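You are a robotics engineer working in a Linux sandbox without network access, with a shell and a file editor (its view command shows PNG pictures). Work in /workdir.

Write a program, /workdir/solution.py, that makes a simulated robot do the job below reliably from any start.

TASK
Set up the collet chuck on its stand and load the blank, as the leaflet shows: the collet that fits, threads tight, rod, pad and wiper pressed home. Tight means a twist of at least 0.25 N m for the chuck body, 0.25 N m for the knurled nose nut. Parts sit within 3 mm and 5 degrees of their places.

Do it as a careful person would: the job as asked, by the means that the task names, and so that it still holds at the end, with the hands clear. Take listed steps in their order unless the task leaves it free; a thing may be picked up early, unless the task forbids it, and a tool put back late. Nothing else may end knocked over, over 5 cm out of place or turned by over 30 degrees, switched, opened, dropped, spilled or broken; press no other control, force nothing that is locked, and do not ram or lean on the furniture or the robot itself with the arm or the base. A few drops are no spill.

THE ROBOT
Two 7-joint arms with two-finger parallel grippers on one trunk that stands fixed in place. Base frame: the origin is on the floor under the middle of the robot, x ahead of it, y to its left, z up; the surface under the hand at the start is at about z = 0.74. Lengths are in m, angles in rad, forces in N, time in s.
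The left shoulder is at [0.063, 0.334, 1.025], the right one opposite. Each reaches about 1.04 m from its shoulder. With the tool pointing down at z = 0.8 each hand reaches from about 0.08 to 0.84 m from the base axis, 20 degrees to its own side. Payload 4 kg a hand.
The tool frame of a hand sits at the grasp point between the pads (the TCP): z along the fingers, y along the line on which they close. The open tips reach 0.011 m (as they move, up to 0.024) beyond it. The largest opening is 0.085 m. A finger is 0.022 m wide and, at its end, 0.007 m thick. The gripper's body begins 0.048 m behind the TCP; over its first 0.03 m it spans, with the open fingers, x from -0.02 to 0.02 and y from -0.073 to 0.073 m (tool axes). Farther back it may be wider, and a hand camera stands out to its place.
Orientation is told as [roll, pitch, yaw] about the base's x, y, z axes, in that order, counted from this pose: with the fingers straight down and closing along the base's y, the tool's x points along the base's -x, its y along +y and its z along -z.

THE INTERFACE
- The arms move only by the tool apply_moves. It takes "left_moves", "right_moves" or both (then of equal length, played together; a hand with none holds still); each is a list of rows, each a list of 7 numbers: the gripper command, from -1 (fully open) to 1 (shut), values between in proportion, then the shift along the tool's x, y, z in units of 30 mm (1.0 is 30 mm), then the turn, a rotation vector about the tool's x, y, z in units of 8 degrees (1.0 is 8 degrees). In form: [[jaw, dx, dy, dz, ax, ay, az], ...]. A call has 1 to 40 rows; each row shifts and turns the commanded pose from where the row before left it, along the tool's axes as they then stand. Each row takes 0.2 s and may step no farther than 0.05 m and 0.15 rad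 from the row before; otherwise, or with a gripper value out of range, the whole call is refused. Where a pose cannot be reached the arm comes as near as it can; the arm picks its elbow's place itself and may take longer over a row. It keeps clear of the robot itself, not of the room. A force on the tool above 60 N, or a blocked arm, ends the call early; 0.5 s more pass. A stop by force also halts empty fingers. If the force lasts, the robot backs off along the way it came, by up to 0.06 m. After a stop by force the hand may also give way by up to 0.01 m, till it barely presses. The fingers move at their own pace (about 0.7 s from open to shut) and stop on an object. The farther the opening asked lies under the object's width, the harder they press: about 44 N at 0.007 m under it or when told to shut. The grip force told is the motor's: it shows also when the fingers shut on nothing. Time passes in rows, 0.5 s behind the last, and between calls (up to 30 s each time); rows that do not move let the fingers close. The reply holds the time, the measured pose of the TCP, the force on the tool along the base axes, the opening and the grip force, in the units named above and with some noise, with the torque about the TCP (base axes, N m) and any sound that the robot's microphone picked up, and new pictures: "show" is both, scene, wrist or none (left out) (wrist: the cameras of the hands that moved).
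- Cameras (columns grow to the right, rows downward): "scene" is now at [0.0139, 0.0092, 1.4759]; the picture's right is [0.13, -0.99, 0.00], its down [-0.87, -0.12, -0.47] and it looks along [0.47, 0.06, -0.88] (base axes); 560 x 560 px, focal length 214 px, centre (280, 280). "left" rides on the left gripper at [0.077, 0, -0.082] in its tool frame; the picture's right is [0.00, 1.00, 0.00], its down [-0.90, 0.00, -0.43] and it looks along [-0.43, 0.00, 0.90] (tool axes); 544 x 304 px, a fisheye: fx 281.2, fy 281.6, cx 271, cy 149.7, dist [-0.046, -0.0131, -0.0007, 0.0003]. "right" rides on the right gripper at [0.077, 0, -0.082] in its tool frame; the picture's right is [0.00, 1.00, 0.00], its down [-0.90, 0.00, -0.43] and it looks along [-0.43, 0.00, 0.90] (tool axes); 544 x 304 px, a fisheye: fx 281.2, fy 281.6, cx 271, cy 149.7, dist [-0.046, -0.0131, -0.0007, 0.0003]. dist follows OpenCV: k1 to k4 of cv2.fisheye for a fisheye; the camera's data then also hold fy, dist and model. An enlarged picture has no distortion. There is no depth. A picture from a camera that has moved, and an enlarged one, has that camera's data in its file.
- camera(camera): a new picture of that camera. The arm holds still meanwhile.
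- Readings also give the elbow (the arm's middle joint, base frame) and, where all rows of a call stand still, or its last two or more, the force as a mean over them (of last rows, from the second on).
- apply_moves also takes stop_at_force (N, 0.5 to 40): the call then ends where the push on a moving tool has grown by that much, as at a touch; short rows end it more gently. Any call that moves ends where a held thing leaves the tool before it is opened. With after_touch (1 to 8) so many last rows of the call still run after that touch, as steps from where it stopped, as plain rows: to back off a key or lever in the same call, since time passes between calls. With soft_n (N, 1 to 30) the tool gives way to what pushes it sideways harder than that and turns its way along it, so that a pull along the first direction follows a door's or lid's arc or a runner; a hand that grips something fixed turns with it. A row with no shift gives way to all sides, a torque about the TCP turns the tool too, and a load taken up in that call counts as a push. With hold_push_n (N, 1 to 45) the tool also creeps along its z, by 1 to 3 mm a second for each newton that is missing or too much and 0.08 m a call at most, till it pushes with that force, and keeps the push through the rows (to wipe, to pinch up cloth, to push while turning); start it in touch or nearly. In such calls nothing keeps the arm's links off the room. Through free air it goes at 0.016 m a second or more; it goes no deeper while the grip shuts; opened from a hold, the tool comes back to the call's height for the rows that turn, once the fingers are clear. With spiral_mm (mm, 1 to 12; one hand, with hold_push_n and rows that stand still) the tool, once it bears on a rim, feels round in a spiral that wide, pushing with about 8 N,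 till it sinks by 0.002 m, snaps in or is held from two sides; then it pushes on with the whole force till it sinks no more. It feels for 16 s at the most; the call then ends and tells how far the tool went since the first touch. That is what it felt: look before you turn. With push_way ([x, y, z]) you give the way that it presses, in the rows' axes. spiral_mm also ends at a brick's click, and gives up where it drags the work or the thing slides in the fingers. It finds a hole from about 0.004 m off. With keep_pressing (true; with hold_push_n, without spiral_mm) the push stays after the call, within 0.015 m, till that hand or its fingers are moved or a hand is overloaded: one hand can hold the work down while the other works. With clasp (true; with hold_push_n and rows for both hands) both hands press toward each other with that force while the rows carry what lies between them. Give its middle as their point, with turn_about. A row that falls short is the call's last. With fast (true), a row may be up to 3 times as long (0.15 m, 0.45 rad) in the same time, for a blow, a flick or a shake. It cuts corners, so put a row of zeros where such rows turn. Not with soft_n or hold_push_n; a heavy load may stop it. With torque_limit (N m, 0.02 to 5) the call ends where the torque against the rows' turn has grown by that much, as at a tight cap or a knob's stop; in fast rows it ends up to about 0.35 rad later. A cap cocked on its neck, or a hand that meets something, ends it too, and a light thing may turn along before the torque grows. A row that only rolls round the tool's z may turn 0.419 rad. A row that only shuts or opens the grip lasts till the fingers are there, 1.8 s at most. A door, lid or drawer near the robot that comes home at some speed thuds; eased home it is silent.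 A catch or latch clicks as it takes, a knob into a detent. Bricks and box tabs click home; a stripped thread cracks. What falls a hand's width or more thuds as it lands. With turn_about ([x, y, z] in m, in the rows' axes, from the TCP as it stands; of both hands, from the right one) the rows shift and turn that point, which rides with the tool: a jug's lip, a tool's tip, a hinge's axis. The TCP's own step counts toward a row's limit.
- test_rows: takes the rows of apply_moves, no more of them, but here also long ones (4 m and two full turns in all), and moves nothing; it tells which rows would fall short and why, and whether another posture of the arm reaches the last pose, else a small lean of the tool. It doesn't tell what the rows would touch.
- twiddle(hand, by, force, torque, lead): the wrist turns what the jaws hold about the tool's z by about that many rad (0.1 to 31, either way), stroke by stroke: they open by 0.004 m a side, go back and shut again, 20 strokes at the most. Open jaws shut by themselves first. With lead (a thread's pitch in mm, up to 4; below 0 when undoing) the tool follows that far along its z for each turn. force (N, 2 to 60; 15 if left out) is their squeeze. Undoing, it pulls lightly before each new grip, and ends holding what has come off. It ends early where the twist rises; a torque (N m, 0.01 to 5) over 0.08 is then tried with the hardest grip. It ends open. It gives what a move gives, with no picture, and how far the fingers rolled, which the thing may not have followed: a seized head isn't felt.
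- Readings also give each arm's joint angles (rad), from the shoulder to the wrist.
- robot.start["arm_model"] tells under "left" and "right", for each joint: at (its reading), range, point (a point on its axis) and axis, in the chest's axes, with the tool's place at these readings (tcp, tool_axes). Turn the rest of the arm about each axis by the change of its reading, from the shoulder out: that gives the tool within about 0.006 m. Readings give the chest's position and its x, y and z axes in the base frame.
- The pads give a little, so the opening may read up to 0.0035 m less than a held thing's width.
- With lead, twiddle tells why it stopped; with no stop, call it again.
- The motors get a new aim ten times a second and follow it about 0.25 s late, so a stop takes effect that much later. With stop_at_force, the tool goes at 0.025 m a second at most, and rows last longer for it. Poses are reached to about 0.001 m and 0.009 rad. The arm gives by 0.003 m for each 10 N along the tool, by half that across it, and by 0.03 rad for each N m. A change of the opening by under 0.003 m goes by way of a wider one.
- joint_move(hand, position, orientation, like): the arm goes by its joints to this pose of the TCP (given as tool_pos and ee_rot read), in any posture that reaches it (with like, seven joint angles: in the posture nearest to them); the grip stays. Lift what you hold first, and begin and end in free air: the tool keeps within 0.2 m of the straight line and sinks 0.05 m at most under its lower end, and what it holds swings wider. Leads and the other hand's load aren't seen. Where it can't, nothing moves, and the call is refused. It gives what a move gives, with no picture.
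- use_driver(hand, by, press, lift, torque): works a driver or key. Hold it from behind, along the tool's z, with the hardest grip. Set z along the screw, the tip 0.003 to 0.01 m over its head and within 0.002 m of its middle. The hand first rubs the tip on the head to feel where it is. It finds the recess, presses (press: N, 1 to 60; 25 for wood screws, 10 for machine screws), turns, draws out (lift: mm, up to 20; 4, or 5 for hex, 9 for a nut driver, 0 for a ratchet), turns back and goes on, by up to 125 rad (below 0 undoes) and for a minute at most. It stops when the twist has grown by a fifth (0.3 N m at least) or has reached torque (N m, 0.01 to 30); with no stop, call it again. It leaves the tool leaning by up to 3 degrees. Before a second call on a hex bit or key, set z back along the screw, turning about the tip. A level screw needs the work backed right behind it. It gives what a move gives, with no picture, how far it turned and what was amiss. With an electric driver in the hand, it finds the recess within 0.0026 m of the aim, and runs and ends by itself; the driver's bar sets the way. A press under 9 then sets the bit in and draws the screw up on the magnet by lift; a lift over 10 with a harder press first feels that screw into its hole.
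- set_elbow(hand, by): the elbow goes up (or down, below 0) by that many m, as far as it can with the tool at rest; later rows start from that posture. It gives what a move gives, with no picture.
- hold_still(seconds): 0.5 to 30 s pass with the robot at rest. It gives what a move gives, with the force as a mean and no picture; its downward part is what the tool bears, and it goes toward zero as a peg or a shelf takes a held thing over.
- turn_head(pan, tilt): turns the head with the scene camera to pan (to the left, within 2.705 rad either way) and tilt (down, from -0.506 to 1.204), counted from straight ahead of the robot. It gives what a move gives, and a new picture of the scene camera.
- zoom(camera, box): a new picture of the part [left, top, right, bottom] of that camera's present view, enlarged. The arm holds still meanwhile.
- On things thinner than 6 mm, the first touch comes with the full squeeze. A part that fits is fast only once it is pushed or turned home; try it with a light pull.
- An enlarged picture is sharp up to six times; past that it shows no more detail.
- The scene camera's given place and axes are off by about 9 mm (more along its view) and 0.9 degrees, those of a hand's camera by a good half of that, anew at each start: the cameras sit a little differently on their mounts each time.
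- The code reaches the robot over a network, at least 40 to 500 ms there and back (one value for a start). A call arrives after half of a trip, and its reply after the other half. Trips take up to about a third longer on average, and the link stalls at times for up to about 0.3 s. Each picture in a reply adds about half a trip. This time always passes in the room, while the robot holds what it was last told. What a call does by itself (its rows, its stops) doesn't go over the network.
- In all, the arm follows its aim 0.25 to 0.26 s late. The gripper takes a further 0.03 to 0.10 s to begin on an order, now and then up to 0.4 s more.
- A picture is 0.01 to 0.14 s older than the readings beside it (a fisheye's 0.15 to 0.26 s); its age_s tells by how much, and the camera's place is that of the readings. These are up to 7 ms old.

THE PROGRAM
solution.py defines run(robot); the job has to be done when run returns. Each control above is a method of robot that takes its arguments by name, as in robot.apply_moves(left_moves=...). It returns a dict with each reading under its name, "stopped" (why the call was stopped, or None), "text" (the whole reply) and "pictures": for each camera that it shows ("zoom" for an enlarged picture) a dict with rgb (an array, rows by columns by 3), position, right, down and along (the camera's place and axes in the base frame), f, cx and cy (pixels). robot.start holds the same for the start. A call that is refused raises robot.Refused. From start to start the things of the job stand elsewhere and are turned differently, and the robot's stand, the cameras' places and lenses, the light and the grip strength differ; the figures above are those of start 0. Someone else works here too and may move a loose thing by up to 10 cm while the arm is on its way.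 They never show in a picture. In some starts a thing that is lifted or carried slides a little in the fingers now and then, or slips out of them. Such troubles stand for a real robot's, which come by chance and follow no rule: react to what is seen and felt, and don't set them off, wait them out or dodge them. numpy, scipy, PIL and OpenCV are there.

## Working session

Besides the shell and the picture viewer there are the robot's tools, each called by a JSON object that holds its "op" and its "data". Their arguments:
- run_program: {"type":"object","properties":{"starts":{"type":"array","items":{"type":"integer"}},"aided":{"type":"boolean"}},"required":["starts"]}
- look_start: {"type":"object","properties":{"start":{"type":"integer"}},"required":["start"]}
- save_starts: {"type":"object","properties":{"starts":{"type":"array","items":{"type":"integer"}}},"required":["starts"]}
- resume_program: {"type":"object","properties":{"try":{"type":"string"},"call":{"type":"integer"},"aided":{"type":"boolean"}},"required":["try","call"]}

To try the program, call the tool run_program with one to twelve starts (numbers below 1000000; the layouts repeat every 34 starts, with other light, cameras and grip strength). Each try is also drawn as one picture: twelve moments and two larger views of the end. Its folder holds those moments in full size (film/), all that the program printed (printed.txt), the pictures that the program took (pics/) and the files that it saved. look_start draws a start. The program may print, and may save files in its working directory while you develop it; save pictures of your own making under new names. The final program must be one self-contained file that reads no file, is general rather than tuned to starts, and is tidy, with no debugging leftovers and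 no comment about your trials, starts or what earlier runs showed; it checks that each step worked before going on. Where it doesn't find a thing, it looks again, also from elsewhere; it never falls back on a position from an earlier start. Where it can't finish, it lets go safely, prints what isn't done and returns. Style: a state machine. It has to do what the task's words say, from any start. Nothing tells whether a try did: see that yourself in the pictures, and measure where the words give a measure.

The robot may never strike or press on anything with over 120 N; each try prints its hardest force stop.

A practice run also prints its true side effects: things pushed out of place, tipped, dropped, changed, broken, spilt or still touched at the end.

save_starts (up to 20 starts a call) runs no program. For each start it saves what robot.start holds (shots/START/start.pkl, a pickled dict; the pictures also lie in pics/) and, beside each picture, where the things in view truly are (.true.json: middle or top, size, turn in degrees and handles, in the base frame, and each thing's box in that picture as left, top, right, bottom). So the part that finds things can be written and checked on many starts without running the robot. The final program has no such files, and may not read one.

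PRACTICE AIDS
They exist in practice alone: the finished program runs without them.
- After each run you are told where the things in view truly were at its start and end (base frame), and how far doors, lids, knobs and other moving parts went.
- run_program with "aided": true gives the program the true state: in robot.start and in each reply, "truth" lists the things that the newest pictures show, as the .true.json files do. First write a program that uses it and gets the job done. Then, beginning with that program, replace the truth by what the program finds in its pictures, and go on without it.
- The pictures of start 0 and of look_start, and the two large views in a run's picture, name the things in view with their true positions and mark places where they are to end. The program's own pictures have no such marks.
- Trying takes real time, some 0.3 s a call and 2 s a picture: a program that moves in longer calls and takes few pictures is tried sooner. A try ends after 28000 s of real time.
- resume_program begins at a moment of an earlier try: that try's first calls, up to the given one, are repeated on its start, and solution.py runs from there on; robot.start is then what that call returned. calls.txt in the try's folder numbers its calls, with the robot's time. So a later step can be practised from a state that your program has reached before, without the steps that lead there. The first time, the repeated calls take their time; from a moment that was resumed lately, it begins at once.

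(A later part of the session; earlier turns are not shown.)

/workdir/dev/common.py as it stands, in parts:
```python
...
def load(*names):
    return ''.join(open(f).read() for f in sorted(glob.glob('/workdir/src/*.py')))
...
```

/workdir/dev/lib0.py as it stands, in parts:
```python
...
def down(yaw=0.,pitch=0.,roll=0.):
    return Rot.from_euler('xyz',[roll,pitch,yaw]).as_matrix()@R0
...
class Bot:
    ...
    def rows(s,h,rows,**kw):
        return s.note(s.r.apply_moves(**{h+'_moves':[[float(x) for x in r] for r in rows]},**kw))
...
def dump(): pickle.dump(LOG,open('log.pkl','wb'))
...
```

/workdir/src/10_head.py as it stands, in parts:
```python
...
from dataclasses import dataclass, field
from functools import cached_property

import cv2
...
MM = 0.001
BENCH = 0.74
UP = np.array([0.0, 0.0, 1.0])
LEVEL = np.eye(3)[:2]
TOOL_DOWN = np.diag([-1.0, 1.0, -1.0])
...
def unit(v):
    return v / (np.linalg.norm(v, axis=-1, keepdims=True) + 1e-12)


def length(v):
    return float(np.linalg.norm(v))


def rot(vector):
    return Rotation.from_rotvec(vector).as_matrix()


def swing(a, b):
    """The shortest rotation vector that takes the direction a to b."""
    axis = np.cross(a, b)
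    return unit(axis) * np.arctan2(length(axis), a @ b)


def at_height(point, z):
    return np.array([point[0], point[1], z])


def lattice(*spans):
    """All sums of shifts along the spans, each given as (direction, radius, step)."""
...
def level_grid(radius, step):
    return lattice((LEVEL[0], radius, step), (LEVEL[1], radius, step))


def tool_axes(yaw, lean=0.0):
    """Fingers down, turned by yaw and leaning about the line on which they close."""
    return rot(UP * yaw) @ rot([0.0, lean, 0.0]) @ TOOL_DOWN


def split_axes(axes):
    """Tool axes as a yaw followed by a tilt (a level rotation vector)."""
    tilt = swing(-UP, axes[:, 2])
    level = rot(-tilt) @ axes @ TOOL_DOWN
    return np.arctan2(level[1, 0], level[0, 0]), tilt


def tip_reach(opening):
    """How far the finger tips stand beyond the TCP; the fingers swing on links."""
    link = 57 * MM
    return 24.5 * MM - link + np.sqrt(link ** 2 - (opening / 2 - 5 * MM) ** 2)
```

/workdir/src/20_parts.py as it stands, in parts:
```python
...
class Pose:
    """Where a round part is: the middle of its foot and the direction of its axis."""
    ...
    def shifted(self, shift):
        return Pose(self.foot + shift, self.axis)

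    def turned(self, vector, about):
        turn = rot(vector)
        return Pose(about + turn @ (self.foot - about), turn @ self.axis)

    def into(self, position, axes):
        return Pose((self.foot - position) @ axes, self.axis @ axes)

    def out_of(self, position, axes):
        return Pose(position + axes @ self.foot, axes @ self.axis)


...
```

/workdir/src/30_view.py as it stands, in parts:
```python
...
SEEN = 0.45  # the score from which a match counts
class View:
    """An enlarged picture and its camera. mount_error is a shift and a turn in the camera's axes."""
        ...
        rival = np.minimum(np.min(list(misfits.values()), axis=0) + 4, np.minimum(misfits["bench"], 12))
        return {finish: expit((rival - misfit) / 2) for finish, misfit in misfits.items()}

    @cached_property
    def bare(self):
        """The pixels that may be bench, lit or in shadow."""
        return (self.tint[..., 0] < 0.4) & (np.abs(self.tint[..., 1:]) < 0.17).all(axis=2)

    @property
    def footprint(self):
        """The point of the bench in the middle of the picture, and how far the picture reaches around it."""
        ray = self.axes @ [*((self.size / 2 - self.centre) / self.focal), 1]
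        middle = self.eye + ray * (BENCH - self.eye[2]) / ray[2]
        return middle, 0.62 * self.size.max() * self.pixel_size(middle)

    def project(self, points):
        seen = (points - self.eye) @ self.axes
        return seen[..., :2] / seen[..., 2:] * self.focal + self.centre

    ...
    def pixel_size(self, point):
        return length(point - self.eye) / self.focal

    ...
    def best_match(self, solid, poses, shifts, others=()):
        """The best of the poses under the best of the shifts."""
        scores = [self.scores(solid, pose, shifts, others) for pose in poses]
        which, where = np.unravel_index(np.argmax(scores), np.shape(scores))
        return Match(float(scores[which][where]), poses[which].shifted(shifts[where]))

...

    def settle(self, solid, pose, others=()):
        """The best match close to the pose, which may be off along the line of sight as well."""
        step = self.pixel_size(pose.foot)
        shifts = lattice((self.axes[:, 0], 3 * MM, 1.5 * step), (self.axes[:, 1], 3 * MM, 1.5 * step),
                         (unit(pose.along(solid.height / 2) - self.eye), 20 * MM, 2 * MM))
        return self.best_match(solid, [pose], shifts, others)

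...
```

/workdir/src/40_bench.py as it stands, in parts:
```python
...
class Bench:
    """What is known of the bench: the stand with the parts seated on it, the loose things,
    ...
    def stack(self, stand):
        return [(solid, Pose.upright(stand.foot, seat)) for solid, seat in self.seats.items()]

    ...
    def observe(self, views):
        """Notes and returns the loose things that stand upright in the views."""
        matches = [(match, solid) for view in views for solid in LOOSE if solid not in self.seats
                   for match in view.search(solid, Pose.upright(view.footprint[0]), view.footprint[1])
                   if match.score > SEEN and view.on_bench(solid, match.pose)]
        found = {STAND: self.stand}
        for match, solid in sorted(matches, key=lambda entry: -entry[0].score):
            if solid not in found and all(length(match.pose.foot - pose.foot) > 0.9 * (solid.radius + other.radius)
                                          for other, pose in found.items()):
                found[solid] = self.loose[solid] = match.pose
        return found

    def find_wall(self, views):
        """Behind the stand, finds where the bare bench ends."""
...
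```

View /workdir/pics/m1.png

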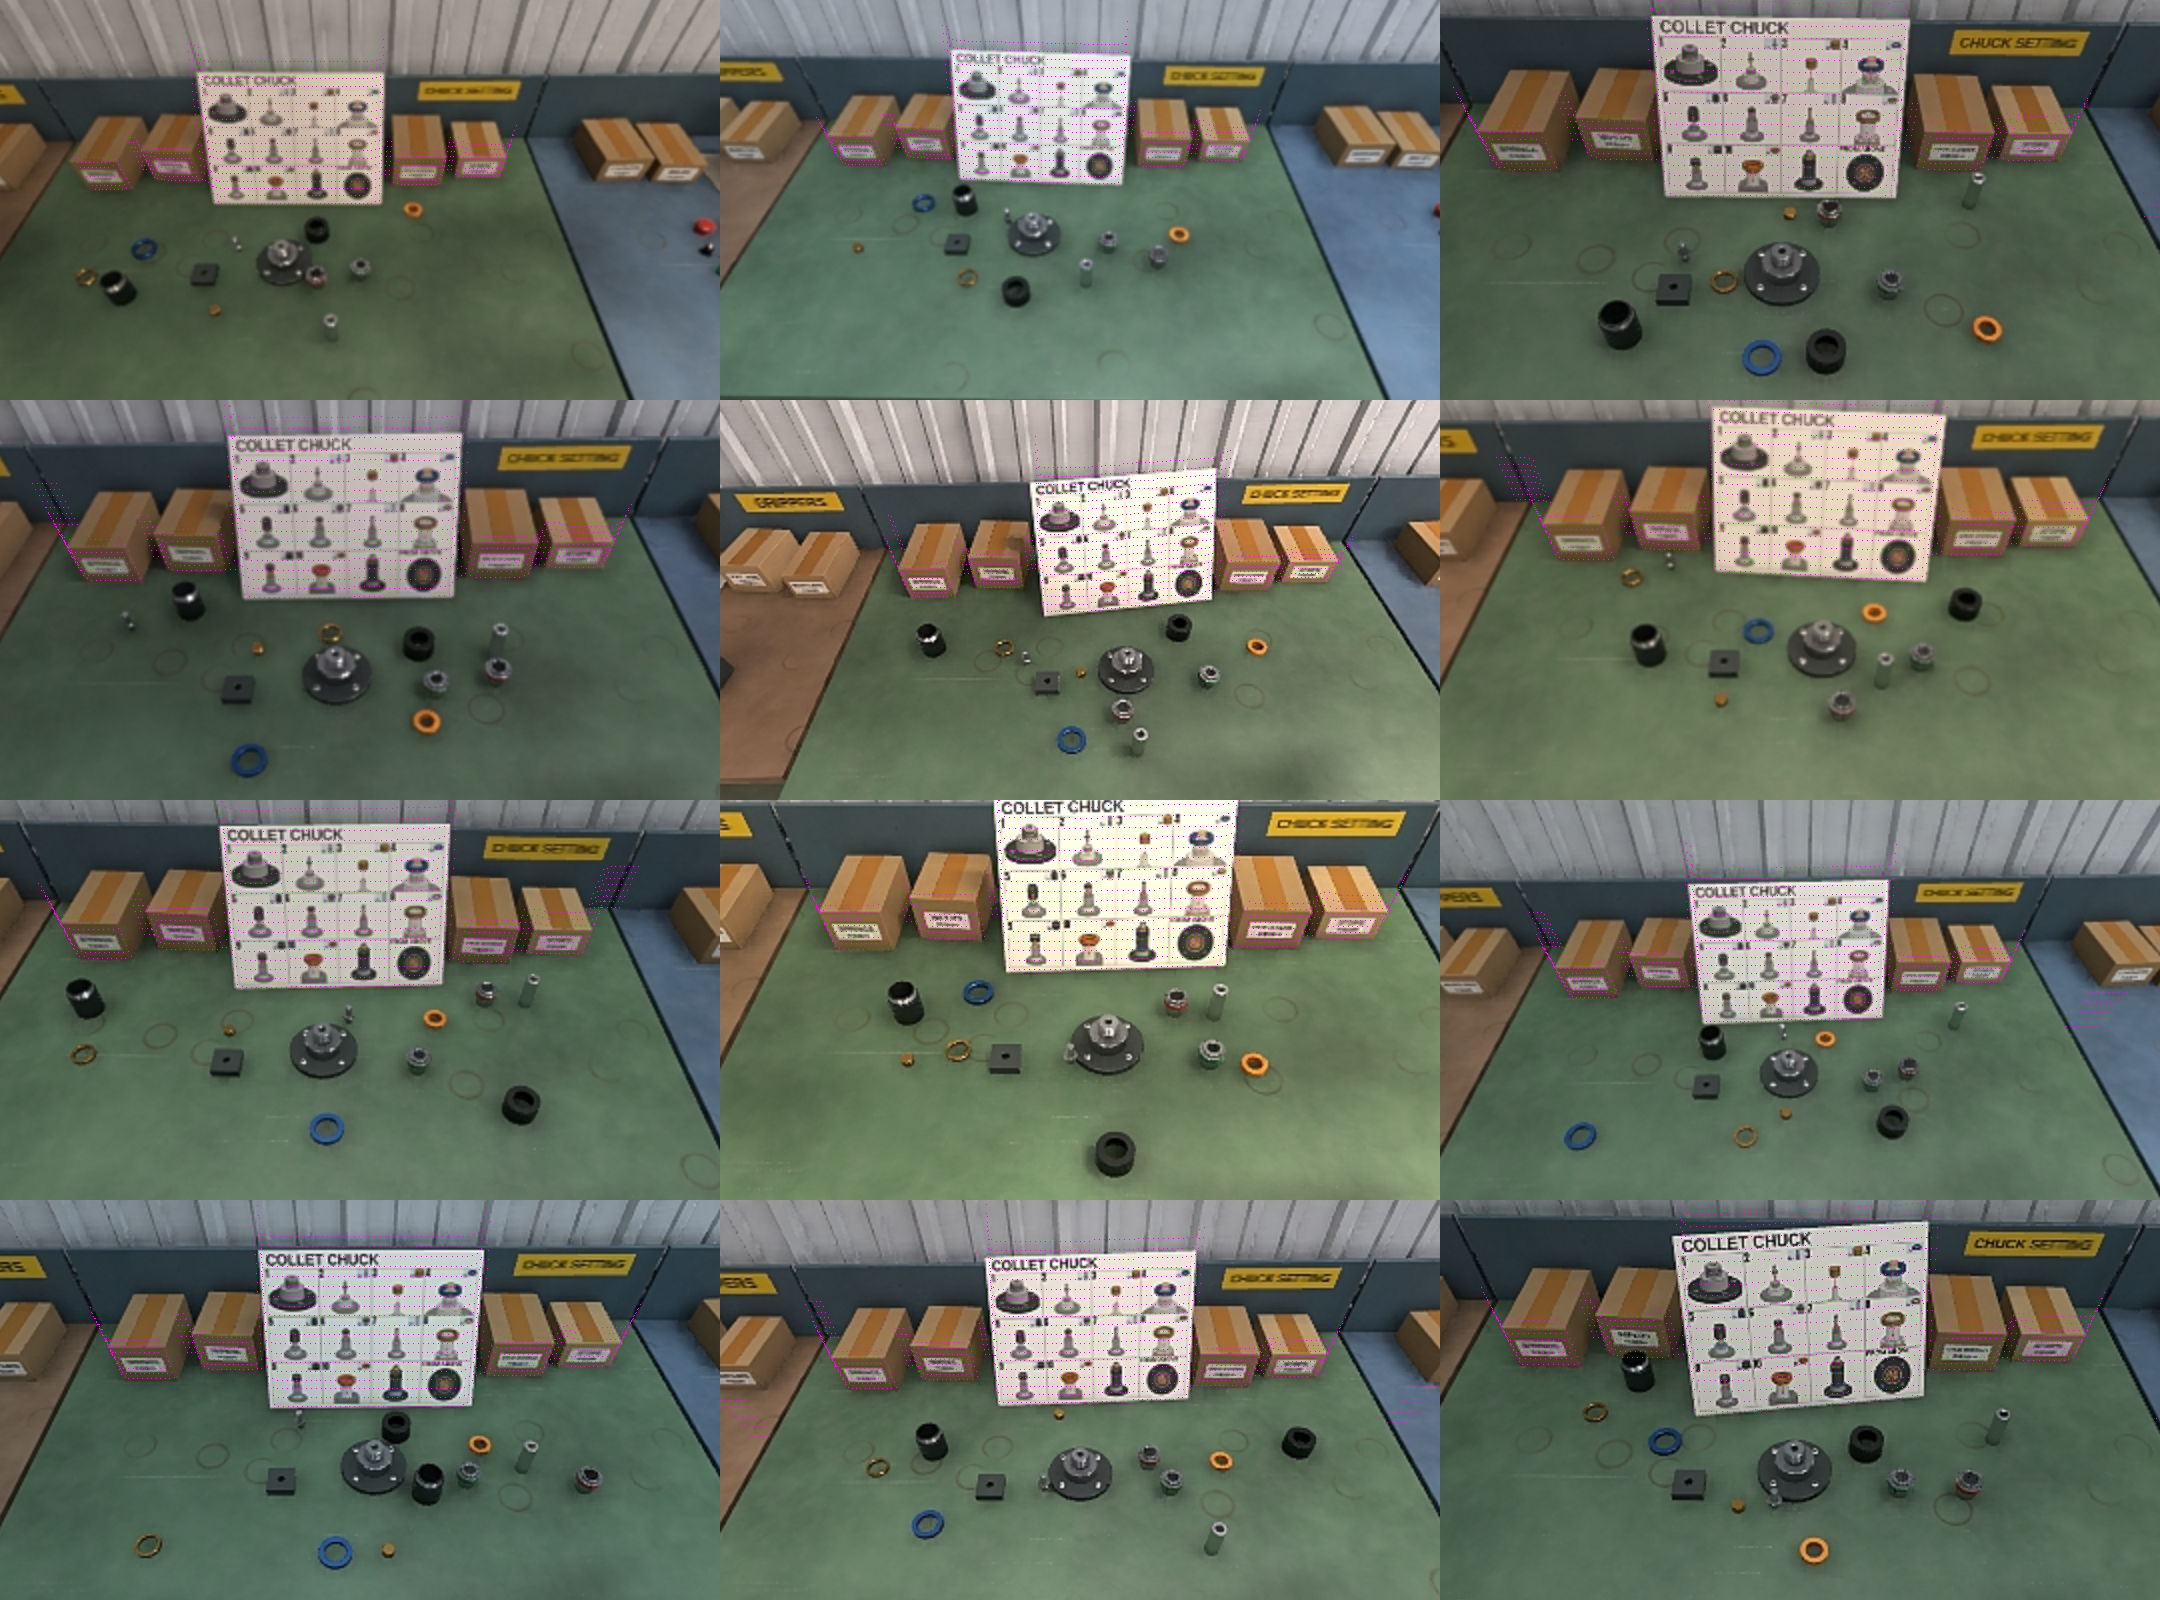

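```bash
cd /workdir && cat > src/50_arm.py <<'E'
# ---------------------------------------------------------------- the robot

class Trouble(Exception):
    """A step did not go as it should."""


class Link:
    """The robot, with its latest readings and the sounds heard since they were cleared."""

    def __init__(self, robot):
        self.robot = robot
        self.readings = robot.start
        self.sounds = ""

    def call(self, control, **arguments):
        try:
            reply = getattr(self.robot, control)(**arguments)
        except self.robot.Refused as refusal:
            raise Trouble(f"{control} was refused: {refusal}") from refusal
        if "left_tool_pos" in reply:
            self.readings = reply
        self.sounds += "".join(line for line in reply["text"].splitlines() if "heard" in line)
        return reply

    def zoom(self, camera, middle, half, mount_error):
        """An enlarged square of the camera's picture, moved inside its frame."""
        frame = np.array(self.robot.start["pictures"][camera]["rgb"].shape[1::-1])
        half = int(min(half, frame.min() / 2))
        middle = np.clip(np.rint(middle), half, frame - half)
        box = [int(v) for v in (*(middle - half), *(middle + half))]
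        return View(self.call("zoom", camera=camera, box=box)["pictures"]["zoom"], mount_error)


class Arm:
    """One arm with its gripper and its hand camera."""

    MAX_OPENING = 85 * MM
    FINGER_HALF_WIDTH = 11 * MM
    WRIST_TO_TCP = 0.3095
    WRIST_RANGE = (0.29, 0.722)
    SPIN_RANGE = (0.6, 5.7)
    ROW_SHIFT, ROW_TURN = 30 * MM, np.radians(8)
    CAMERA_PLACE = np.array([0.077, 0.0, -0.082])
    CAMERA_AXES = np.transpose([[0, 1, 0], [-0.903, 0, -0.43], [-0.43, 0, 0.903]])

    def __init__(self, link, side):
        self.link, self.side = link, side
        self.sign = 1 if side == "left" else -1
        start = link.robot.start
        self.shoulder = (np.array(start["chest position"])
                         + np.array(start["arm_model"][side]["point"][1]) @ np.array(start["chest axes"]))
        self.lens = start["pictures"][side]
        self.rest = np.array([0.33, self.sign * 0.58, 1.04])
        self.opening = self.MAX_OPENING
        self.mount_error = np.zeros(6)
        self.stand = None  # the stand's pose as this arm measures it

    # Readings

    def read(self, name):
        return self.link.readings[f"{self.side}_{name}"]

    @property
    def position(self):
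        return np.array(self.read("tool_pos"))

    @property
    def axes(self):
        return Rotation.from_euler("xyz", self.read("ee_rot")).as_matrix() @ TOOL_DOWN

    @property
    def spin(self):
        """The wrist's roll, clockwise from above; it has its stops near 0 and 2 pi."""
        by_joint = np.pi + self.sign * self.read("joint angles")[6]
        spin = self.spin_at(self.position, self.axes)
        return spin + 2 * np.pi * round((by_joint - spin) / (2 * np.pi))

    # Reach and room

    def bearing(self, point):
        return np.arctan2(point[1] - self.shoulder[1], point[0] - self.shoulder[0])

    def upright_at(self, point, spin):
        return tool_axes(self.bearing(point) - spin)

    def spin_at(self, position, axes):
        return (self.bearing(position) - split_axes(axes)[0]) % (2 * np.pi)

    def stretch(self, position, axes):
        return length(position - self.WRIST_TO_TCP * axes[:, 2] - self.shoulder)

    def reaches(self, position, axes):
        return self.WRIST_RANGE[0] < self.stretch(position, axes) < self.WRIST_RANGE[1]

    def within_reach(self, position, axes):
        """The position, drawn towards the shoulder on the level as far as need be."""
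        inward = unit(at_height(self.shoulder - position, 0))
        return position + inward * 1.2 * max(0, self.stretch(position, axes) - self.WRIST_RANGE[1])

    def view_pose(self, point, distance, spin, least_lean=0.0):
        """A tool pose that points at the point from this far, as upright as the reach allows."""
        sideways = np.cross(unit(at_height(point - self.shoulder, 0)), UP)
        for lean in np.arange(least_lean, 0.9, 0.03):
            axes = rot(sideways * lean) @ self.upright_at(point, spin)
            position = point - distance * axes[:, 2]
            if self.stretch(position, axes) < self.WRIST_RANGE[1]:
                return position, axes
        raise Trouble(f"the {self.side} hand cannot get near enough to look")

    def hull(self, opening):
        """The fingers, links, wrist and camera as boxes (x, y and z ranges), mirrored along the tool's y."""
        pad, tip = opening / 2 / MM, tip_reach(opening) / MM
        return np.array([
            [(-11, 11), (pad, pad + 8), (tip - 38, tip)],
            [(-14, 14), (pad, pad + 17), (tip - 45, tip - 17)],
            [(-20, 20), (pad, pad + 33), (-48, tip - 36)],
            [(-20, 20), (30, 73), (-48, -35)],
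            [(-38, 38), (0, 73), (-130, -52)],
            [(20, 102), (0, 20), (-130, -76)],
            [(20, 80), (0, 55), (-190, -130)],
            [(-50, 50), (0, 50), (-400, -130)]]) * MM

    # Pictures

    def picture(self, point, radius):
        """An enlarged view of this much around the point."""
        seen = ((point - self.position) @ self.axes - self.CAMERA_PLACE) @ self.CAMERA_AXES
        angle = np.arctan2(length(seen[:2]), seen[2])
        offset = self.lens["f"] * angle * (1 + self.lens["dist"][0] * angle ** 2) * unit(seen[:2])
        return self.link.zoom(self.side, offset + [self.lens["cx"], self.lens["cy"]],
                              self.lens["f"] * radius / length(seen), self.mount_error)

    # Moves

    def row(self, shift=(0, 0, 0), turn=(0, 0, 0)):
        jaw = np.clip(1 - 2 * self.opening / self.MAX_OPENING, -1, 1)
        return [float(v) for v in (jaw, *np.divide(shift, self.ROW_SHIFT), *np.divide(turn, self.ROW_TURN))]

    def line(self, start, end, spin, step):
        """Tool poses on a straight line; from this spin the wrist rolls the way round that is free of its stops."""
        (yaw, tilt), (end_yaw, end_tilt) = split_axes(start[1]), split_axes(end[1])
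        turn = self.bearing(end[0]) - self.spin_at(*end) - self.bearing(start[0]) + spin
        if np.cos(end_yaw - yaw) > 0.998:
            turn = np.sin(end_yaw - yaw)
        count = int(max(length(end[0] - start[0]) / step, (abs(turn) + length(end_tilt - tilt)) / 0.145)) + 1
        return [(start[0] + share * (end[0] - start[0]),
                 rot(tilt + share * (end_tilt - tilt)) @ tool_axes(yaw + share * turn))
                for share in np.linspace(0, 1, count + 1)]

    def rows_along(self, poses):
        return [self.row((end - start) @ axes, Rotation.from_matrix(axes.T @ end_axes).as_rotvec())
                for (start, axes), (end, end_axes) in zip(poses, poses[1:])]

    def play(self, rows, **options):
        """Plays the rows; returns why they were stopped, or None."""
        for first in range(0, len(rows), 40):
            reply = self.link.call("apply_moves", **{f"{self.side}_moves": rows[first:first + 40]}, **options)
            if reply["stopped"]:
                return reply["stopped"]
        return None

    def follow(self, poses):
        """Goes through the poses in free air and comes to rest."""
        stopped = self.play(self.rows_along(poses) + [self.row()] * 2)
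        if stopped or length(self.position - poses[-1][0]) > 15 * MM:
            raise Trouble(f"the {self.side} hand did not arrive: {stopped or 'it fell short'}")

    def move(self, position, axes=None, step=15 * MM):
        end = position, self.axes if axes is None else axes
        self.follow(self.line((self.position, self.axes), end, self.spin, step))

    def lower(self, distance, force):
        """Goes straight down by the distance or till the push has grown by the force; tells whether it touched."""
        count = int(distance / (4 * MM)) + 1
        return bool(self.play([self.row(-UP @ self.axes * distance / count)] * count, stop_at_force=force))

    def grip(self, opening):
        self.opening = opening
        self.play([self.row()])

    def park(self):
        """Goes by the joints to the side of the bench, with the elbow up."""
        roll = np.copysign(2.17, self.read("joint angles")[6])
        yaw = self.bearing(self.rest) - np.pi - self.sign * roll
        self.link.call("joint_move", hand=self.side, position=self.rest.tolist(),
                       orientation=[0.0, 0.0, float(np.arctan2(np.sin(yaw), np.cos(yaw)))],
                       like=[-0.75, 0.175, 0.0, 1.755, 0.0, 1.21, float(roll)])


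def clearance(boxes, position, axes, points):
    """How near the points come to the boxes of a tool at this pose; negative inside them."""
    local = (points - position) @ axes
    local[:, 1] = np.abs(local[:, 1])
    local = local[(np.abs(local[:, :2]) < 0.14).all(axis=1) & (local[:, 2] < boxes[:, 2].max() + 0.04)]
    outside = np.maximum(boxes[..., 0] - local[:, None], local[:, None] - boxes[..., 1])
    distances = np.linalg.norm(np.maximum(outside, 0), axis=2) + np.minimum(outside.max(axis=2), 0)
    return float(distances.min(initial=0.04))


E
cat > src/60_job.py <<'E'
# ---------------------------------------------------------------- the job

@dataclass(frozen=True)
class Step:
    """One picture of the leaflet."""
    solid: Solid
    seat: float  # the height of the part's foot over the bench when it is home
    width: float  # the diameter by which it is gripped
    tips: float  # how far above its foot the finger tips end
    pressed: bool = False
    pitch: float = 0.0  # of its thread

    THREAD_TURNS = 3

    @property
    def landing(self):
        """The height at which the part comes to bear when it is lowered."""
        return self.seat + self.THREAD_TURNS * self.pitch

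    @property
    def opening(self):
        return self.width + 16 * MM


STEPS = (
    Step(ROD, 48 * MM, 12 * MM, 24 * MM, pressed=True),
    Step(PAD, 82 * MM, 21 * MM, 2.5 * MM, pressed=True),
    Step(SPACER, 40 * MM, 56 * MM, 2 * MM),
    Step(BODY, 50 * MM, 54 * MM, 22 * MM, pitch=3.5 * MM),
    Step(RED_COLLET, 88 * MM, 43 * MM, 26 * MM),
    Step(BLANK, 96 * MM, 25 * MM, 40 * MM),
    Step(THRUST_RING, 124 * MM, 43 * MM, 2 * MM),
    Step(NUT, 103.5 * MM, 58 * MM, 8 * MM, pitch=1.5 * MM),
    Step(WIPER, 133.5 * MM, 42 * MM, 7 * MM, pressed=True),
)


@dataclass
class Grasp:
    arm: Arm
    position: np.ndarray
    axes: np.ndarray
    rise: float  # from this far above, the finger tips are clear of the part


class State(Enum):
    SURVEY = auto()
    CALIBRATE = auto()
    NEXT_STEP = auto()
    LOCATE = auto()
    SEARCH = auto()
    PICK = auto()
    INSPECT = auto()
    SET_DOWN = auto()
    ALIGN = auto()
    INSERT = auto()
    PRESS = auto()
    SCREW = auto()
    VERIFY = auto()
    RECOVER = auto()
    WITHDRAW = auto()
    DONE = auto()


class Job:
    """The state machine. Each state is the method of the same name, and returns the next state."""

    MOST_TROUBLES = 8  # for one step
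    TIGHT = 0.5  # N m, twice what is asked

    def __init__(self, robot):
        self.link = Link(robot)
        self.arms = [Arm(self.link, side) for side in ("left", "right")]
        self.arm = self.arms[0]
        self.bench = Bench()
        self.scene_error = np.zeros(6)
        self.step = None
        self.held = None  # the pose of the part in the tool's frame
        self.fastened = False
        self.troubles = 0

    def run(self):
        state = State.SURVEY
        while state is not State.DONE:
            try:
                state = getattr(self, state.name.lower())()
            except Trouble as trouble:
                print(f"{state.name}: {trouble}")
                self.troubles += 1
                if state is State.WITHDRAW:
                    break
                state = State.RECOVER if self.troubles <= self.MOST_TROUBLES else State.WITHDRAW
        missing = [step.solid.name for step in STEPS if step.solid not in self.bench.seats]
        print(f"Not done: {', '.join(missing)}." if missing else "The chuck is set up and the blank is loaded.")

    # States

    def survey(self):
        """Finds the stand, the loose things and the wall with the head camera."""
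        for arm in self.arms:
            arm.park()
        views = self.scene_views(pan=0.15 * (-1) ** self.troubles * min(self.troubles, 2))
        stand = max((match for view in views for match in view.search_bench(STAND)), default=None)
        if not stand or stand.score < SEEN:
            raise Trouble("the stand is not in sight")
        self.bench.stand = stand.pose
        self.bench.observe(views)
        self.bench.find_wall(views)
        self.scene_axes = views[0].axes
        return State.CALIBRATE

    def calibrate(self):
        """Shows the stand to each hand camera from several sides, which tells how the camera is mounted."""
        middle = self.bench.stand.along(40 * MM)
        for arm in sorted(self.arms, key=lambda arm: -length(middle - arm.shoulder)):
            self.use(arm)
            views, poses = [], []
            mirrored = arm.spin > np.pi
            for spin, distance, lean in ((0.8, 0.18, 0), (1.2, 0.11, 0.3), (2.4, 0.1, 0), (3.9, 0.1, 0)):
                self.travel(*arm.view_pose(middle, distance, 2 * np.pi - spin if mirrored else spin, lean))
                view = arm.picture(middle, 0.085)
                match = max(view.search(STAND, self.bench.stand, 0.05), default=None)
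                if match:
                    match = view.fit(STAND, view.settle(STAND, match.pose).pose, 6 * MM * np.eye(3), 0.01 * LEVEL)
                if not match or match.score < SEEN:
                    raise Trouble(f"the {arm.side} camera does not show the stand")
                views.append(view)
                poses.append(match.pose)
                middle = at_height(match.pose.foot, middle[2])
            arm.mount_error, arm.stand = calibrate(views, poses)
        shift = self.arm.stand.foot - self.bench.stand.foot
        self.scene_error[:3] += shift @ self.scene_axes
        self.bench.shift(shift)
        return State.NEXT_STEP

    def next_step(self):
        self.step = next((step for step in STEPS if step.solid not in self.bench.seats), None)
        self.troubles, self.fastened, self.link.sounds = 0, False, ""
        return State.LOCATE if self.step else State.WITHDRAW

    def locate(self):
        """Looks at the part and its neighbours from above."""
        solid = self.step.solid
        if solid not in self.bench.loose:
            return State.SEARCH
        grasp = self.plan_grasp()
        self.use(grasp.arm)
        place = self.bench.loose[solid].foot
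        if solid not in self.bench.observe([self.look_at(place, self.arm.spin_at(grasp.position, grasp.axes))]):
            del self.bench.loose[solid]
            raise Trouble(f"the {solid.name} is not where it was")
        return State.PICK

    def search(self):
        """Looks for the part with the head camera."""
        solid = self.step.solid
        self.rest()
        if solid in self.bench.observe(self.scene_views()):
            return State.LOCATE
        self.troubles += self.MOST_TROUBLES
        raise Trouble(f"the {solid.name} is not in sight")

    def pick(self):
        """Grasps the part, looking again from just above it and before the fingers shut."""
        solid, grasp = self.step.solid, self.plan_grasp()
        self.use(grasp.arm)
        arm, planned = self.arm, self.bench.loose[solid]
        arm.opening = self.step.opening
        self.travel(grasp.position + grasp.rise * UP, grasp.axes)
        for rise in (10 * MM, 0):
            pose = self.look_again(solid)
            arm.move(grasp.position + pose.foot - planned.foot + rise * UP, grasp.axes, step=8 * MM)
        arm.grip(0)
        if not self.gripping():
            raise Trouble(f"the fingers did not close on the {solid.name}")
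        self.held = self.bench.loose.pop(solid).into(arm.position, arm.axes)
        return State.INSPECT

    def inspect(self):
        """Lifts the part and sees whether this hand can put it on as it holds it."""
        self.lift_clear()
        self.look_at_held()
        return State.ALIGN if self.assembles(self.arm) and self.held_straight() else State.SET_DOWN

    def set_down(self):
        """Stands the part on a free spot, where a hand can take it anew."""
        spot, position, axes = self.plan_spot()
        self.travel(position + 12 * MM * UP, axes)
        self.arm.lower(20 * MM, 5)
        self.bench.loose[self.step.solid] = spot
        self.let_go()
        return State.LOCATE

    def align(self):
        """Carries the part over the stack and centres it there by sight."""
        arm, top = self.arm, self.bench.top
        upright = arm.upright_at(arm.stand.foot, np.clip(arm.spin, 1.0, 5.3))
        self.travel(*self.tool_for(Pose.upright(arm.stand.foot, top + 16 * MM), upright))
        self.look_at_held()
        if not self.held_straight():
            raise Trouble(f"the {self.step.solid.name} has slid in the fingers")
        stand = self.look_at_stand()
        for gap in (10 * MM, 6 * MM, 3 * MM):
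            arm.move(*self.tool_for(Pose.upright(stand.foot, top + gap), upright))
        return State.INSERT

    def insert(self):
        """Lowers the part till it bears, feeling round where it catches on an edge."""
        arm, step = self.arm, self.step
        for attempt in range(5):
            if attempt in (2, 4):
                arm.play([arm.row()] * 3, hold_push_n=10, spiral_mm=3)
            arm.lower(max(self.held_height() - step.landing, 0) + 3 * MM, 10)
            if not self.gripping():
                raise Trouble(f"the {step.solid.name} has left the fingers")
            if self.held_height() < step.landing + (3 * MM if step.pressed else 2 * MM):
                break
        else:
            raise Trouble(f"the {step.solid.name} does not go down")
        if step.pitch:
            return State.SCREW
        if step.pressed:
            arm.lower(12 * MM, 22)
        self.let_go()
        return State.VERIFY

    def press(self):
        """Presses on the part's top face with the finger tips."""
        arm, step = self.arm, self.step
        arm.opening = 2 * BLANK.radius + 5 * MM if BLANK in self.bench.seats else 0
        face = BENCH + step.seat + step.solid.height + tip_reach(arm.opening)
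        upright = arm.upright_at(arm.stand.foot, np.clip(arm.spin, 1.0, 5.3))
        self.travel(at_height(arm.stand.foot, face + 35 * MM), upright)
        arm.move(at_height(arm.stand.foot, face + 25 * MM), upright)
        self.fastened = arm.lower(45 * MM, 35) and abs(arm.position[2] - face) < 3 * MM
        arm.move(arm.position + 30 * MM * UP)
        return State.VERIFY

    def screw(self):
        """Turns the part down its thread till two strokes in a row end at the tightening torque."""
        self.held, self.arm.opening = None, self.step.opening
        stops = 0
        for _ in range(Step.THREAD_TURNS + 4):
            reply = self.link.call("twiddle", hand=self.arm.side, by=2 * np.pi, force=30, torque=self.TIGHT,
                                   lead=self.step.pitch / MM)
            stops = stops + 1 if "torque asked" in (reply["stopped"] or "") else 0
            if stops == 2:
                self.fastened = True
                break
        self.let_go()
        return State.VERIFY

    def verify(self):
        """Sees whether the part is home."""
        step = self.step
        match = self.look_at_stack()
        if match.score < SEEN:
            raise Trouble(f"the {step.solid.name} is not on the stand")
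        if abs(match.pose.foot[2] - BENCH - step.seat) > 2.5 * MM:
            self.troubles += self.MOST_TROUBLES
            raise Trouble(f"the {step.solid.name} is not home")
        if step.pressed and not self.fastened and "snap" not in self.link.sounds:
            self.troubles += 1
            return State.PRESS if self.troubles < 4 else State.WITHDRAW
        self.bench.seats[step.solid] = step.seat
        return State.NEXT_STEP

    def recover(self):
        """Takes up the step again from how things now are."""
        if not self.step:
            return State.SURVEY
        if self.held and self.gripping():
            return State.INSPECT
        self.let_go()
        return State.LOCATE

    def withdraw(self):
        """Sets down what is held, and takes the hand away."""
        if self.held and self.gripping():
            self.lift_clear()
            self.set_down()
        if self.bench.stand:
            self.rest()
        return State.DONE

    # Looking

    def scene_views(self, pan=0.0):
        """Enlarged views from the head that cover the bench within the arms' reach."""
        whole = View(self.link.call("turn_head", pan=pan, tilt=0.9)["pictures"]["scene"])
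        points = [np.array([x, y, BENCH]) for x in (0.48, 0.8) for y in (-0.48, -0.16, 0.16, 0.48)]
        return [self.link.zoom("scene", whole.project(point), 0.2 * whole.focal / ((point - whole.eye) @ whole.axes[:, 2]),
                               self.scene_error) for point in points]

    def look_at(self, place, spin):
        """A wide view of a place on the bench, from as near as there is room."""
        obstacles, hull = self.bench.obstacles(), self.hull()
        for distance in np.arange(0.16, 0.32, 0.02):
            pose = self.arm.view_pose(at_height(place, BENCH), distance, spin)
            if clearance(hull, *pose, obstacles) > 25 * MM:
                break
        self.arm.opening = Arm.MAX_OPENING
        self.travel(*pose)
        return self.arm.picture(place, 0.2)

    def look_again(self, solid):
        """The loose part's pose, from a close view of where it was last seen."""
        last = self.bench.loose[solid]
        view = self.arm.picture(last.along(solid.height / 2), solid.radius + 25 * MM)
        match = view.best_match(solid, [last], level_grid(6 * MM, 0.4 * MM))
        match = view.fit(solid, match.pose, np.diag([3, 3, 0.5]) * MM)
        if match.score < SEEN:
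            raise Trouble(f"the {solid.name} is not where it was")
        self.bench.loose[solid] = match.pose
        return match.pose

    def look_at_held(self):
        """Measures how the part sits between the fingers."""
        arm, solid = self.arm, self.step.solid
        across, closing, along = arm.axes.T
        last = self.held.out_of(arm.position, arm.axes)
        view = arm.picture(last.along(solid.height / 2), solid.radius + 25 * MM)
        pinch = last.along(self.step.tips + 5 * MM)
        last = last.shifted(closing * ((arm.position - pinch) @ closing))
        shifts = lattice((across, 8 * MM, 0.6 * MM), (along, 12 * MM, 0.8 * MM))
        freedoms = np.array([2 * across, closing, 2 * along]) * MM
        match = view.fit(solid, view.best_match(solid, [last], shifts).pose, freedoms)
        swung = view.best_match(solid, [last.turned(closing * angle, pinch) for angle in np.arange(-8, 9) * 0.07], shifts)
        swung = view.fit(solid, swung.pose, freedoms, np.array([0.05 * closing]))
        if swung.score > match.score + 0.02:
            match = swung
        if match.score < SEEN:
            raise Trouble(f"the {solid.name} does not show between the fingers")
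        self.held = match.pose.into(arm.position, arm.axes)

    def look_at_stand(self):
        """The stand's pose, seen past the part in the hand."""
        arm = self.arm
        view = arm.picture(arm.stand.along(30 * MM), 0.08)
        others = self.bench.stack(arm.stand)[1:] + [(self.step.solid, self.held.out_of(arm.position, arm.axes))]
        match = view.fit(STAND, arm.stand, np.eye(3) * MM, others=others)
        return match.pose if match.score > SEEN else arm.stand

    def look_at_stack(self):
        """The best match of the part on the stand's axis."""
        arm, step = self.arm, self.step
        home = Pose.upright(arm.stand.foot, step.seat)
        top = max(self.bench.top, step.seat + step.solid.height)
        arm.opening = Arm.MAX_OPENING
        self.travel(*arm.view_pose(arm.stand.along(top), 45 * MM, np.clip(arm.spin, 1.0, 5.3)))
        view = arm.picture(home.along(step.solid.height / 2), step.solid.radius + 30 * MM)
        others = self.bench.stack(arm.stand)
        shifts = lattice((UP, 14 * MM, 0.7 * MM), *((way, 1.5 * MM, 0.5 * MM) for way in LEVEL)) + 10 * MM * UP
        match = view.best_match(step.solid, [home], shifts, others)
        return view.fit(step.solid, match.pose, np.diag([0.5, 0.5, 2]) * MM, others=others)

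    # Planning

    def gripping(self):
        return self.arm.opening == 0 and abs(self.arm.read("width") - self.step.width + MM) < 3.5 * MM

    def held_straight(self):
        return self.held.axis[2] < -np.cos(0.06) and abs(self.held.foot[0]) < 3 * MM

    def held_height(self):
        return self.held.out_of(self.arm.position, self.arm.axes).foot[2] - BENCH

    def assembles(self, arm):
        """Whether the arm reaches over the stack with the part upright."""
        height = BENCH + self.bench.top + 16 * MM + self.step.tips + tip_reach(self.step.width)
        return arm.reaches(at_height(arm.stand.foot, height), TOOL_DOWN)

    def tool_for(self, goal, axes):
        """The tool pose, with axes near these, that brings the held part to the goal."""
        axes = rot(swing(axes @ self.held.axis, goal.axis)) @ axes
        return goal.foot - axes @ self.held.foot, axes

    def hull(self):
        """The boxes around the working hand, as its fingers are and as they are told, and around its load."""
        boxes = [*self.arm.hull(self.arm.read("width")), *self.arm.hull(self.arm.opening)]
        if self.held:
            shell = self.held.place(self.step.solid.shell)
            boxes.append(np.transpose([shell.min(axis=0), shell.max(axis=0)]))
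        return np.array(boxes)

    def plan_grasp(self):
        """The grasp with room for the hand that needs the fewest further moves."""
        step, pose = self.step, self.bench.loose[self.step.solid]
        obstacles = self.bench.obstacles(without=step.solid)
        obstacles = obstacles[np.linalg.norm(obstacles - pose.foot, axis=1) < 0.35]
        rise = step.solid.height - step.tips + 25 * MM
        options = []
        for arm, yaw, lean in product(self.arms, np.radians(np.arange(0, 360, 10)), np.arange(-5, 6) * 0.1):
            axes = pose.frame @ tool_axes(yaw, lean)
            position = (pose.along(step.tips + Arm.FINGER_HALF_WIDTH * abs(np.sin(lean)))
                        - tip_reach(step.width) * axes[:, 2])
            spin = arm.spin_at(position, axes)
            if Arm.SPIN_RANGE[0] < spin < Arm.SPIN_RANGE[1] and arm.reaches(position + rise * UP, axes):
                room = min(clearance(arm.hull(step.opening), position + up * UP, axes, obstacles) for up in (0, rise))
                cost = (3 * (lean != 0 or not self.assembles(arm)) + 3 * abs(lean) + 0.5 * (arm is not self.arm)
                        + 0.1 * abs(spin - arm.spin) + 0.05 * abs(spin - np.pi) + 2 * arm.stretch(position, axes)
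                        + max(8 * MM - room, 0) / MM - 20 * room)
                if room > 0:
                    options.append((cost, Grasp(arm, position, axes, rise)))
        if not options:
            raise Trouble(f"no hand gets at the {step.solid.name}")
        return min(options, key=lambda option: option[0])[1]

    def plan_spot(self):
        """A free spot for the held part within easy reach of a hand that can put it on, and the tool pose for it."""
        arm, obstacles = self.arm, self.bench.obstacles()
        taker = arm if self.assembles(arm) else min(self.arms, key=lambda each: length(each.stand.foot - each.shoulder))
        options = []
        for x, y in product(np.arange(0.36, 0.75, 0.02), np.arange(-0.44, 0.45, 0.02)):
            spot = Pose.upright([x, y])
            position, axes = self.tool_for(spot, arm.upright_at(spot.foot, np.clip(arm.spin, 0.8, 5.5)))
            if arm.reaches(position + 0.1 * UP, axes) and taker.reaches(spot.along(0.18), TOOL_DOWN):
                room = np.linalg.norm((obstacles - spot.foot)[:, :2], axis=1).min()
                cost = length(position - arm.position) + length(position - arm.stand.foot) + 20 * max(0.1 - room, 0)
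                options.append((cost, spot, position, axes))
        if not options:
            raise Trouble("there is no free spot within reach")
        return min(options, key=lambda option: option[0])[1:]

    # Moving

    def use(self, arm):
        """Makes this the working arm; the other one rests."""
        if arm is not self.arm:
            self.rest()
            self.arm = arm

    def rest(self):
        if length(self.arm.position - self.arm.rest) > 0.02:
            self.travel(self.arm.rest, self.arm.upright_at(self.arm.rest, np.clip(self.arm.spin, 1.0, 5.3)))

    def travel(self, position, axes):
        """Takes the hand to the pose: up as far as need be to clear everything, across, and down."""
        arm, obstacles, hull = self.arm, self.bench.obstacles(), self.hull()
        start, end, step = (arm.position, arm.axes), (position, axes), 25 * MM if self.held else 40 * MM
        for height in np.arange(min(start[0][2], position[2]), BENCH + 0.4, 0.015):
            over = [(arm.within_reach(at_height(p, max(p[2], height)), a), a) for p, a in (start, end)]
            if all(clearance(hull, *pose, obstacles) > 22 * MM for pose in arm.line(*over, arm.spin, 15 * MM)):
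                break
        arm.follow(arm.line(start, over[0], arm.spin, step) + arm.line(*over, arm.spin, step)
                   + arm.line(over[1], end, arm.spin, 20 * MM))

    def lift_clear(self):
        """Lifts the held part off the bench or the stack."""
        foot = self.held.out_of(self.arm.position, self.arm.axes).foot
        on_stack = length((foot - self.arm.stand.foot)[:2]) < 20 * MM
        rise = (self.bench.top if on_stack else 0) + 20 * MM - self.held_height()
        if rise > 0:
            self.arm.move(self.arm.position + rise * UP, step=10 * MM)

    def let_go(self):
        """Opens the fingers and lifts them clear of the part."""
        arm, step = self.arm, self.step
        self.held = None
        arm.grip(max(step.opening, arm.read("width")))
        arm.move(arm.position + (step.solid.height - step.tips + 15 * MM) * UP)


def run(robot):
    Job(robot).run()
E
python3 - <<'E'
s=open('/workdir/src/10_head.py').read()
s=s.replace('from functools import cached_property\n','from enum import Enum, auto\nfrom functools import cached_property\nfrom itertools import product\n')
open('/workdir/src/10_head.py','w').write(s)
s=open('/workdir/src/30_view.py').read()
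s=s.replace('''    def settle(self''','''    def search_bench(self, solid):
        """The best few matches of the part standing on the bench anywhere in the picture."""
        ray = self.axes @ [*((self.size / 2 - self.centre) / self.focal), 1]
        middle = self.eye + ray * (BENCH - self.eye[2]) / ray[2]
        return self.search(solid, Pose.upright(middle), 0.62 * self.size.max() * self.pixel_size(middle))

    def settle(self''')
a=s.index('    @property\n    def footprint'); b=s.index('    def project(self')
s=s[:a]+s[b:]
open('/workdir/src/30_view.py','w').write(s)
s=open('/workdir/src/40_bench.py').read()
s=s.replace("view.search(solid, Pose.upright(view.footprint[0]), view.footprint[1])\n                   if","view.search_bench(solid) if")
open('/workdir/src/40_bench.py','w').write(s)
E
cat > dev/logger.py <<'E'


import pickle, traceback, time as _time
def run(robot):
    np.set_printoptions(suppress=True,linewidth=200,precision=1)
    F=open('log.txt','w'); N=[0]; T={}; EV=[]
    def log(*a): print(*a,file=F,flush=True)
    for t in robot.start.get('truth') or []: T[t['name']]=t
    job=Job(robot); call0=Link.call
    def tru():
        if not job.step: return ''
        t=next((t for n,t in T.items() if n.endswith(job.step.solid.name)),None)
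        return t and f"| T {np.array(t['centre'])*1000-[0,0,740]} tilt {t['tilt']} yaw {t['yaw']}"
    def call(self,control,**kw):
        N[0]+=1; r=call0(self,control,**kw)
        for t in r.get('truth') or []:
            o=T.get(t['name'])
            if o and length(np.subtract(o['centre'],t['centre']))>.0025 and not(job.held and t['name'].endswith(job.step.solid.name)): log('      MOVED',t['name'],o['centre'],t['centre'],t['tilt'])
            T[t['name']]=t
        a=next((a for a in job.arms if a.side+'_moves' in kw or kw.get('hand')==a.side),None)
        if a:
            ex=[l[:150] for l in r['text'].split('\n') if not l.startswith(("left_","right_","chest","head","time")) and "joints allow" not in l]
            log(f"  #{N[0]} {r['time']} {a.side[0]} {control[:5]}{len(kw.get(a.side+'_moves',[]))}",*[f'{k[:9]}={v}' for k,v in kw.items() if k in('stop_at_force','hold_push_n','torque_limit')],'p',a.position*1000-[0,0,740],'spin %.1f lean %.3f'%(a.spin,length(split_axes(a.axes)[1])),'F',np.array(a.read('contact_force')),'w',round(a.read('width')*1000,1),*ex,*(['J',np.array(a.read('joint angles'))] if len(kw.get(a.side+'_moves',[0]*99))>12 else []))
        if control=='zoom':
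            a=job.arm
            EV.append(dict(n=N[0],state=S[0],why=[f.name for f in traceback.extract_stack()][-5:-2],cam=kw['camera'],pic={k:v for k,v in r['pictures']['zoom'].items() if k!='rgb'},pose=(a.position,a.axes),width=a.read('width'),mount=a.mount_error if kw['camera']!='scene' else job.scene_error.copy(),stand=a.stand and a.stand.foot,truth=dict(T),part=job.step and job.step.solid.name,held=job.held and (job.held.foot,job.held.axis)))
        return r
    Link.call=call; S=['']
    def wrap(name):
        f=getattr(Job,name)
        def g(self):
            S[0]=name; log('==',name.upper(),job.step.solid.name if job.step else '',f'(call {N[0]}) cpu {_time.process_time():.0f}')
            try: r=f(self)
            except Trouble as e: log('!! TROUBLE',e,tru()); raise
            if name=='calibrate':
                for a in job.arms: log('   cal',a.mount_error*1000,a.stand.foot*1000)
            if name=='survey': log('   missing',[s.name for s in LOOSE if s not in job.bench.loose])
            return r
        setattr(Job,name,g)
    for s in State:
        if s is not State.DONE: wrap(s.name.lower())
    fit0=View.fit
    def fit(self,solid,*a,**k):
        m=fit0(self,solid,*a,**k); h=m.pose.into(job.arm.position,job.arm.axes)
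        log(f'    @{N[0]} fit',solid.name[-10:],round(m.score,2),m.pose.along(solid.height/2 if solid is not STAND else 0)*1000-[0,0,740],'tilt %.1f'%np.degrees(m.pose.tilt),'tool',h.foot*1000,tru() if solid is not STAND else ''); return m
    View.fit=fit
    if 'DEV' in globals(): DEV(job,robot,log,T)
    try: job.run()
    except Exception: log('CRASH',traceback.format_exc()); print('CRASH')
    finally: pickle.dump(EV,open('ev.pkl','wb')); F.close()
E
cat > dev/build.sh <<'E'
#!/bin/sh
cd /workdir; cat src/*.py "$@" > solution.py; python3 -c "import solution"
E
chmod +x dev/build.sh; dev/build.sh dev/logger.py; wc -l solution.py
```

```text
1237 solution.py
```

{"op": "run_program", "data": {"starts": [3,6], "aided": true}}

```text
start 3: the program ran to its end; ended at 108 s after 53 calls; force stops 0; side effects: none; picture: runs/009_start3/film.png
truly, at the start (base frame, m): blue spacer ring middle [0.441, 0.039, 0.745], turned -104.0 degrees; red band collet middle [0.714, -0.072, 0.761], turned -3.0 degrees; slim sleeve blank middle [0.755, -0.33, 0.775], turned -42.0 degrees; bronze thrust ring middle [0.579, 0.103, 0.744], turned 177.0 degrees; stop rod middle [0.627, 0.171, 0.762], turned -65.0 degrees; brass stop pad middle [0.726, -0.003, 0.747], turned 77.0 degrees; chuck body middle [0.483, 0.246, 0.771], turned -179.0 degrees; knurled nose nut middle [0.444, -0.054, 0.758], turned 174.0 degrees; orange wiper ring middle [0.485, -0.3, 0.747], turned 70.0 degrees; stop rod holder middle [0.56, 0.18, 0.749], turned -90.0 degrees; green band collet middle [0.56, -0.16, 0.761], turned -90.0 degrees; chuck leaflet middle [0.866, 0.012, 0.873], turned -90.0 degrees
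truly, at the end (base frame, m): blue spacer ring middle [0.441, 0.039, 0.745], turned -104.0 degrees; red band collet middle [0.714, -0.072, 0.761], turned -3.0 degrees; slim sleeve blank middle [0.755, -0.33, 0.775], turned -42.0 degrees; bronze thrust ring middle [0.579, 0.103, 0.744], turned 177.0 degrees; stop rod middle [0.681, 0.243, 0.762], turned -58.0 degrees; brass stop pad middle [0.726, -0.003, 0.747], turned 77.0 degrees; chuck body middle [0.483, 0.246, 0.771], turned -179.0 degrees; knurled nose nut middle [0.444, -0.054, 0.758], turned 174.0 degrees; orange wiper ring middle [0.485, -0.3, 0.747], turned 70.0 degrees
INSPECT: the stop rod does not show between the fingers
INSPECT: the stop rod does not show between the fingers
INSPECT: the stop rod does not show between the fingers
INSPECT: the stop rod does not show between the fingers
INSPECT: the stop rod does not show between the fingers
INSPECT: the stop rod does not show between the fingers
INSPECT: the stop rod does not show between the fingers
INSPECT: the stop rod does not show between the fingers
INSPECT: the stop rod does not show between the fingers
Not done: stop rod, brass stop pad, blue spacer ring, chuck body, red band collet, sleeve blank, bronze thrust ring, knurled nose nut, orange wiper ring.

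start 6: the program ran to its end; ended at 108 s after 49 calls; force stops 0; side effects: none; picture: runs/009_start6/film.png
truly, at the start (base frame, m): blue spacer ring middle [0.689, 0.075, 0.745], turned 16.0 degrees; red band collet middle [0.51, -0.067, 0.761], turned -115.0 degrees; slim sleeve blank middle [0.571, -0.139, 0.775], turned -55.0 degrees; bronze thrust ring middle [0.834, 0.333, 0.744], turned -104.0 degrees; stop rod middle [0.865, 0.258, 0.762], turned 6.0 degrees; brass stop pad middle [0.536, 0.13, 0.747], turned 72.0 degrees; chuck body middle [0.636, 0.262, 0.771], turned 82.0 degrees; knurled nose nut middle [0.741, -0.31, 0.758], turned 105.0 degrees; orange wiper ring middle [0.727, -0.14, 0.747], turned 143.0 degrees; green band collet middle [0.61, -0.21, 0.761], turned -90.0 degrees; stop rod holder middle [0.61, 0.13, 0.749], turned -90.0 degrees
truly, at the end (base frame, m): blue spacer ring middle [0.689, 0.075, 0.745], turned 16.0 degrees; red band collet middle [0.51, -0.067, 0.761], turned -115.0 degrees; slim sleeve blank middle [0.571, -0.139, 0.775], turned -55.0 degrees; bronze thrust ring middle [0.834, 0.333, 0.744], turned -104.0 degrees; stop rod middle [0.854, 0.215, 0.75], turned 77.0 degrees; brass stop pad middle [0.536, 0.13, 0.747], turned 72.0 degrees; chuck body middle [0.636, 0.262, 0.771], turned 82.0 degrees; knurled nose nut middle [0.741, -0.31, 0.758], turned 105.0 degrees; orange wiper ring middle [0.727, -0.14, 0.747], turned 143.0 degrees; stop rod holder middle [0.61, 0.13, 0.749], turned -90.0 degrees; stores carton middle [0.998, 0.263, 0.79], turned -94.0 degrees; chuck leaflet middle [0.932, -0.05, 0.873], turned -95.0 degrees; stores carton middle [0.982, 0.436, 0.788], turned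 -91.0 degrees; green band collet middle [0.61, -0.21, 0.761], turned -90.0 degrees
INSPECT: the stop rod does not show between the fingers
INSPECT: the stop rod does not show between the fingers
INSPECT: the stop rod does not show between the fingers
INSPECT: the stop rod does not show between the fingers
INSPECT: the stop rod does not show between the fingers
INSPECT: the stop rod does not show between the fingers
INSPECT: the stop rod does not show between the fingers
INSPECT: the stop rod does not show between the fingers
INSPECT: the stop rod does not show between the fingers
WITHDRAW: the left hand did not arrive: stopped in row 11 (left hand): the held thing left the tool; the commanded pose is now the measured one
Not done: stop rod, brass stop pad, blue spacer ring, chuck body, red band collet, sleeve blank, bronze thrust ring, knurled nose nut, orange wiper ring.
```

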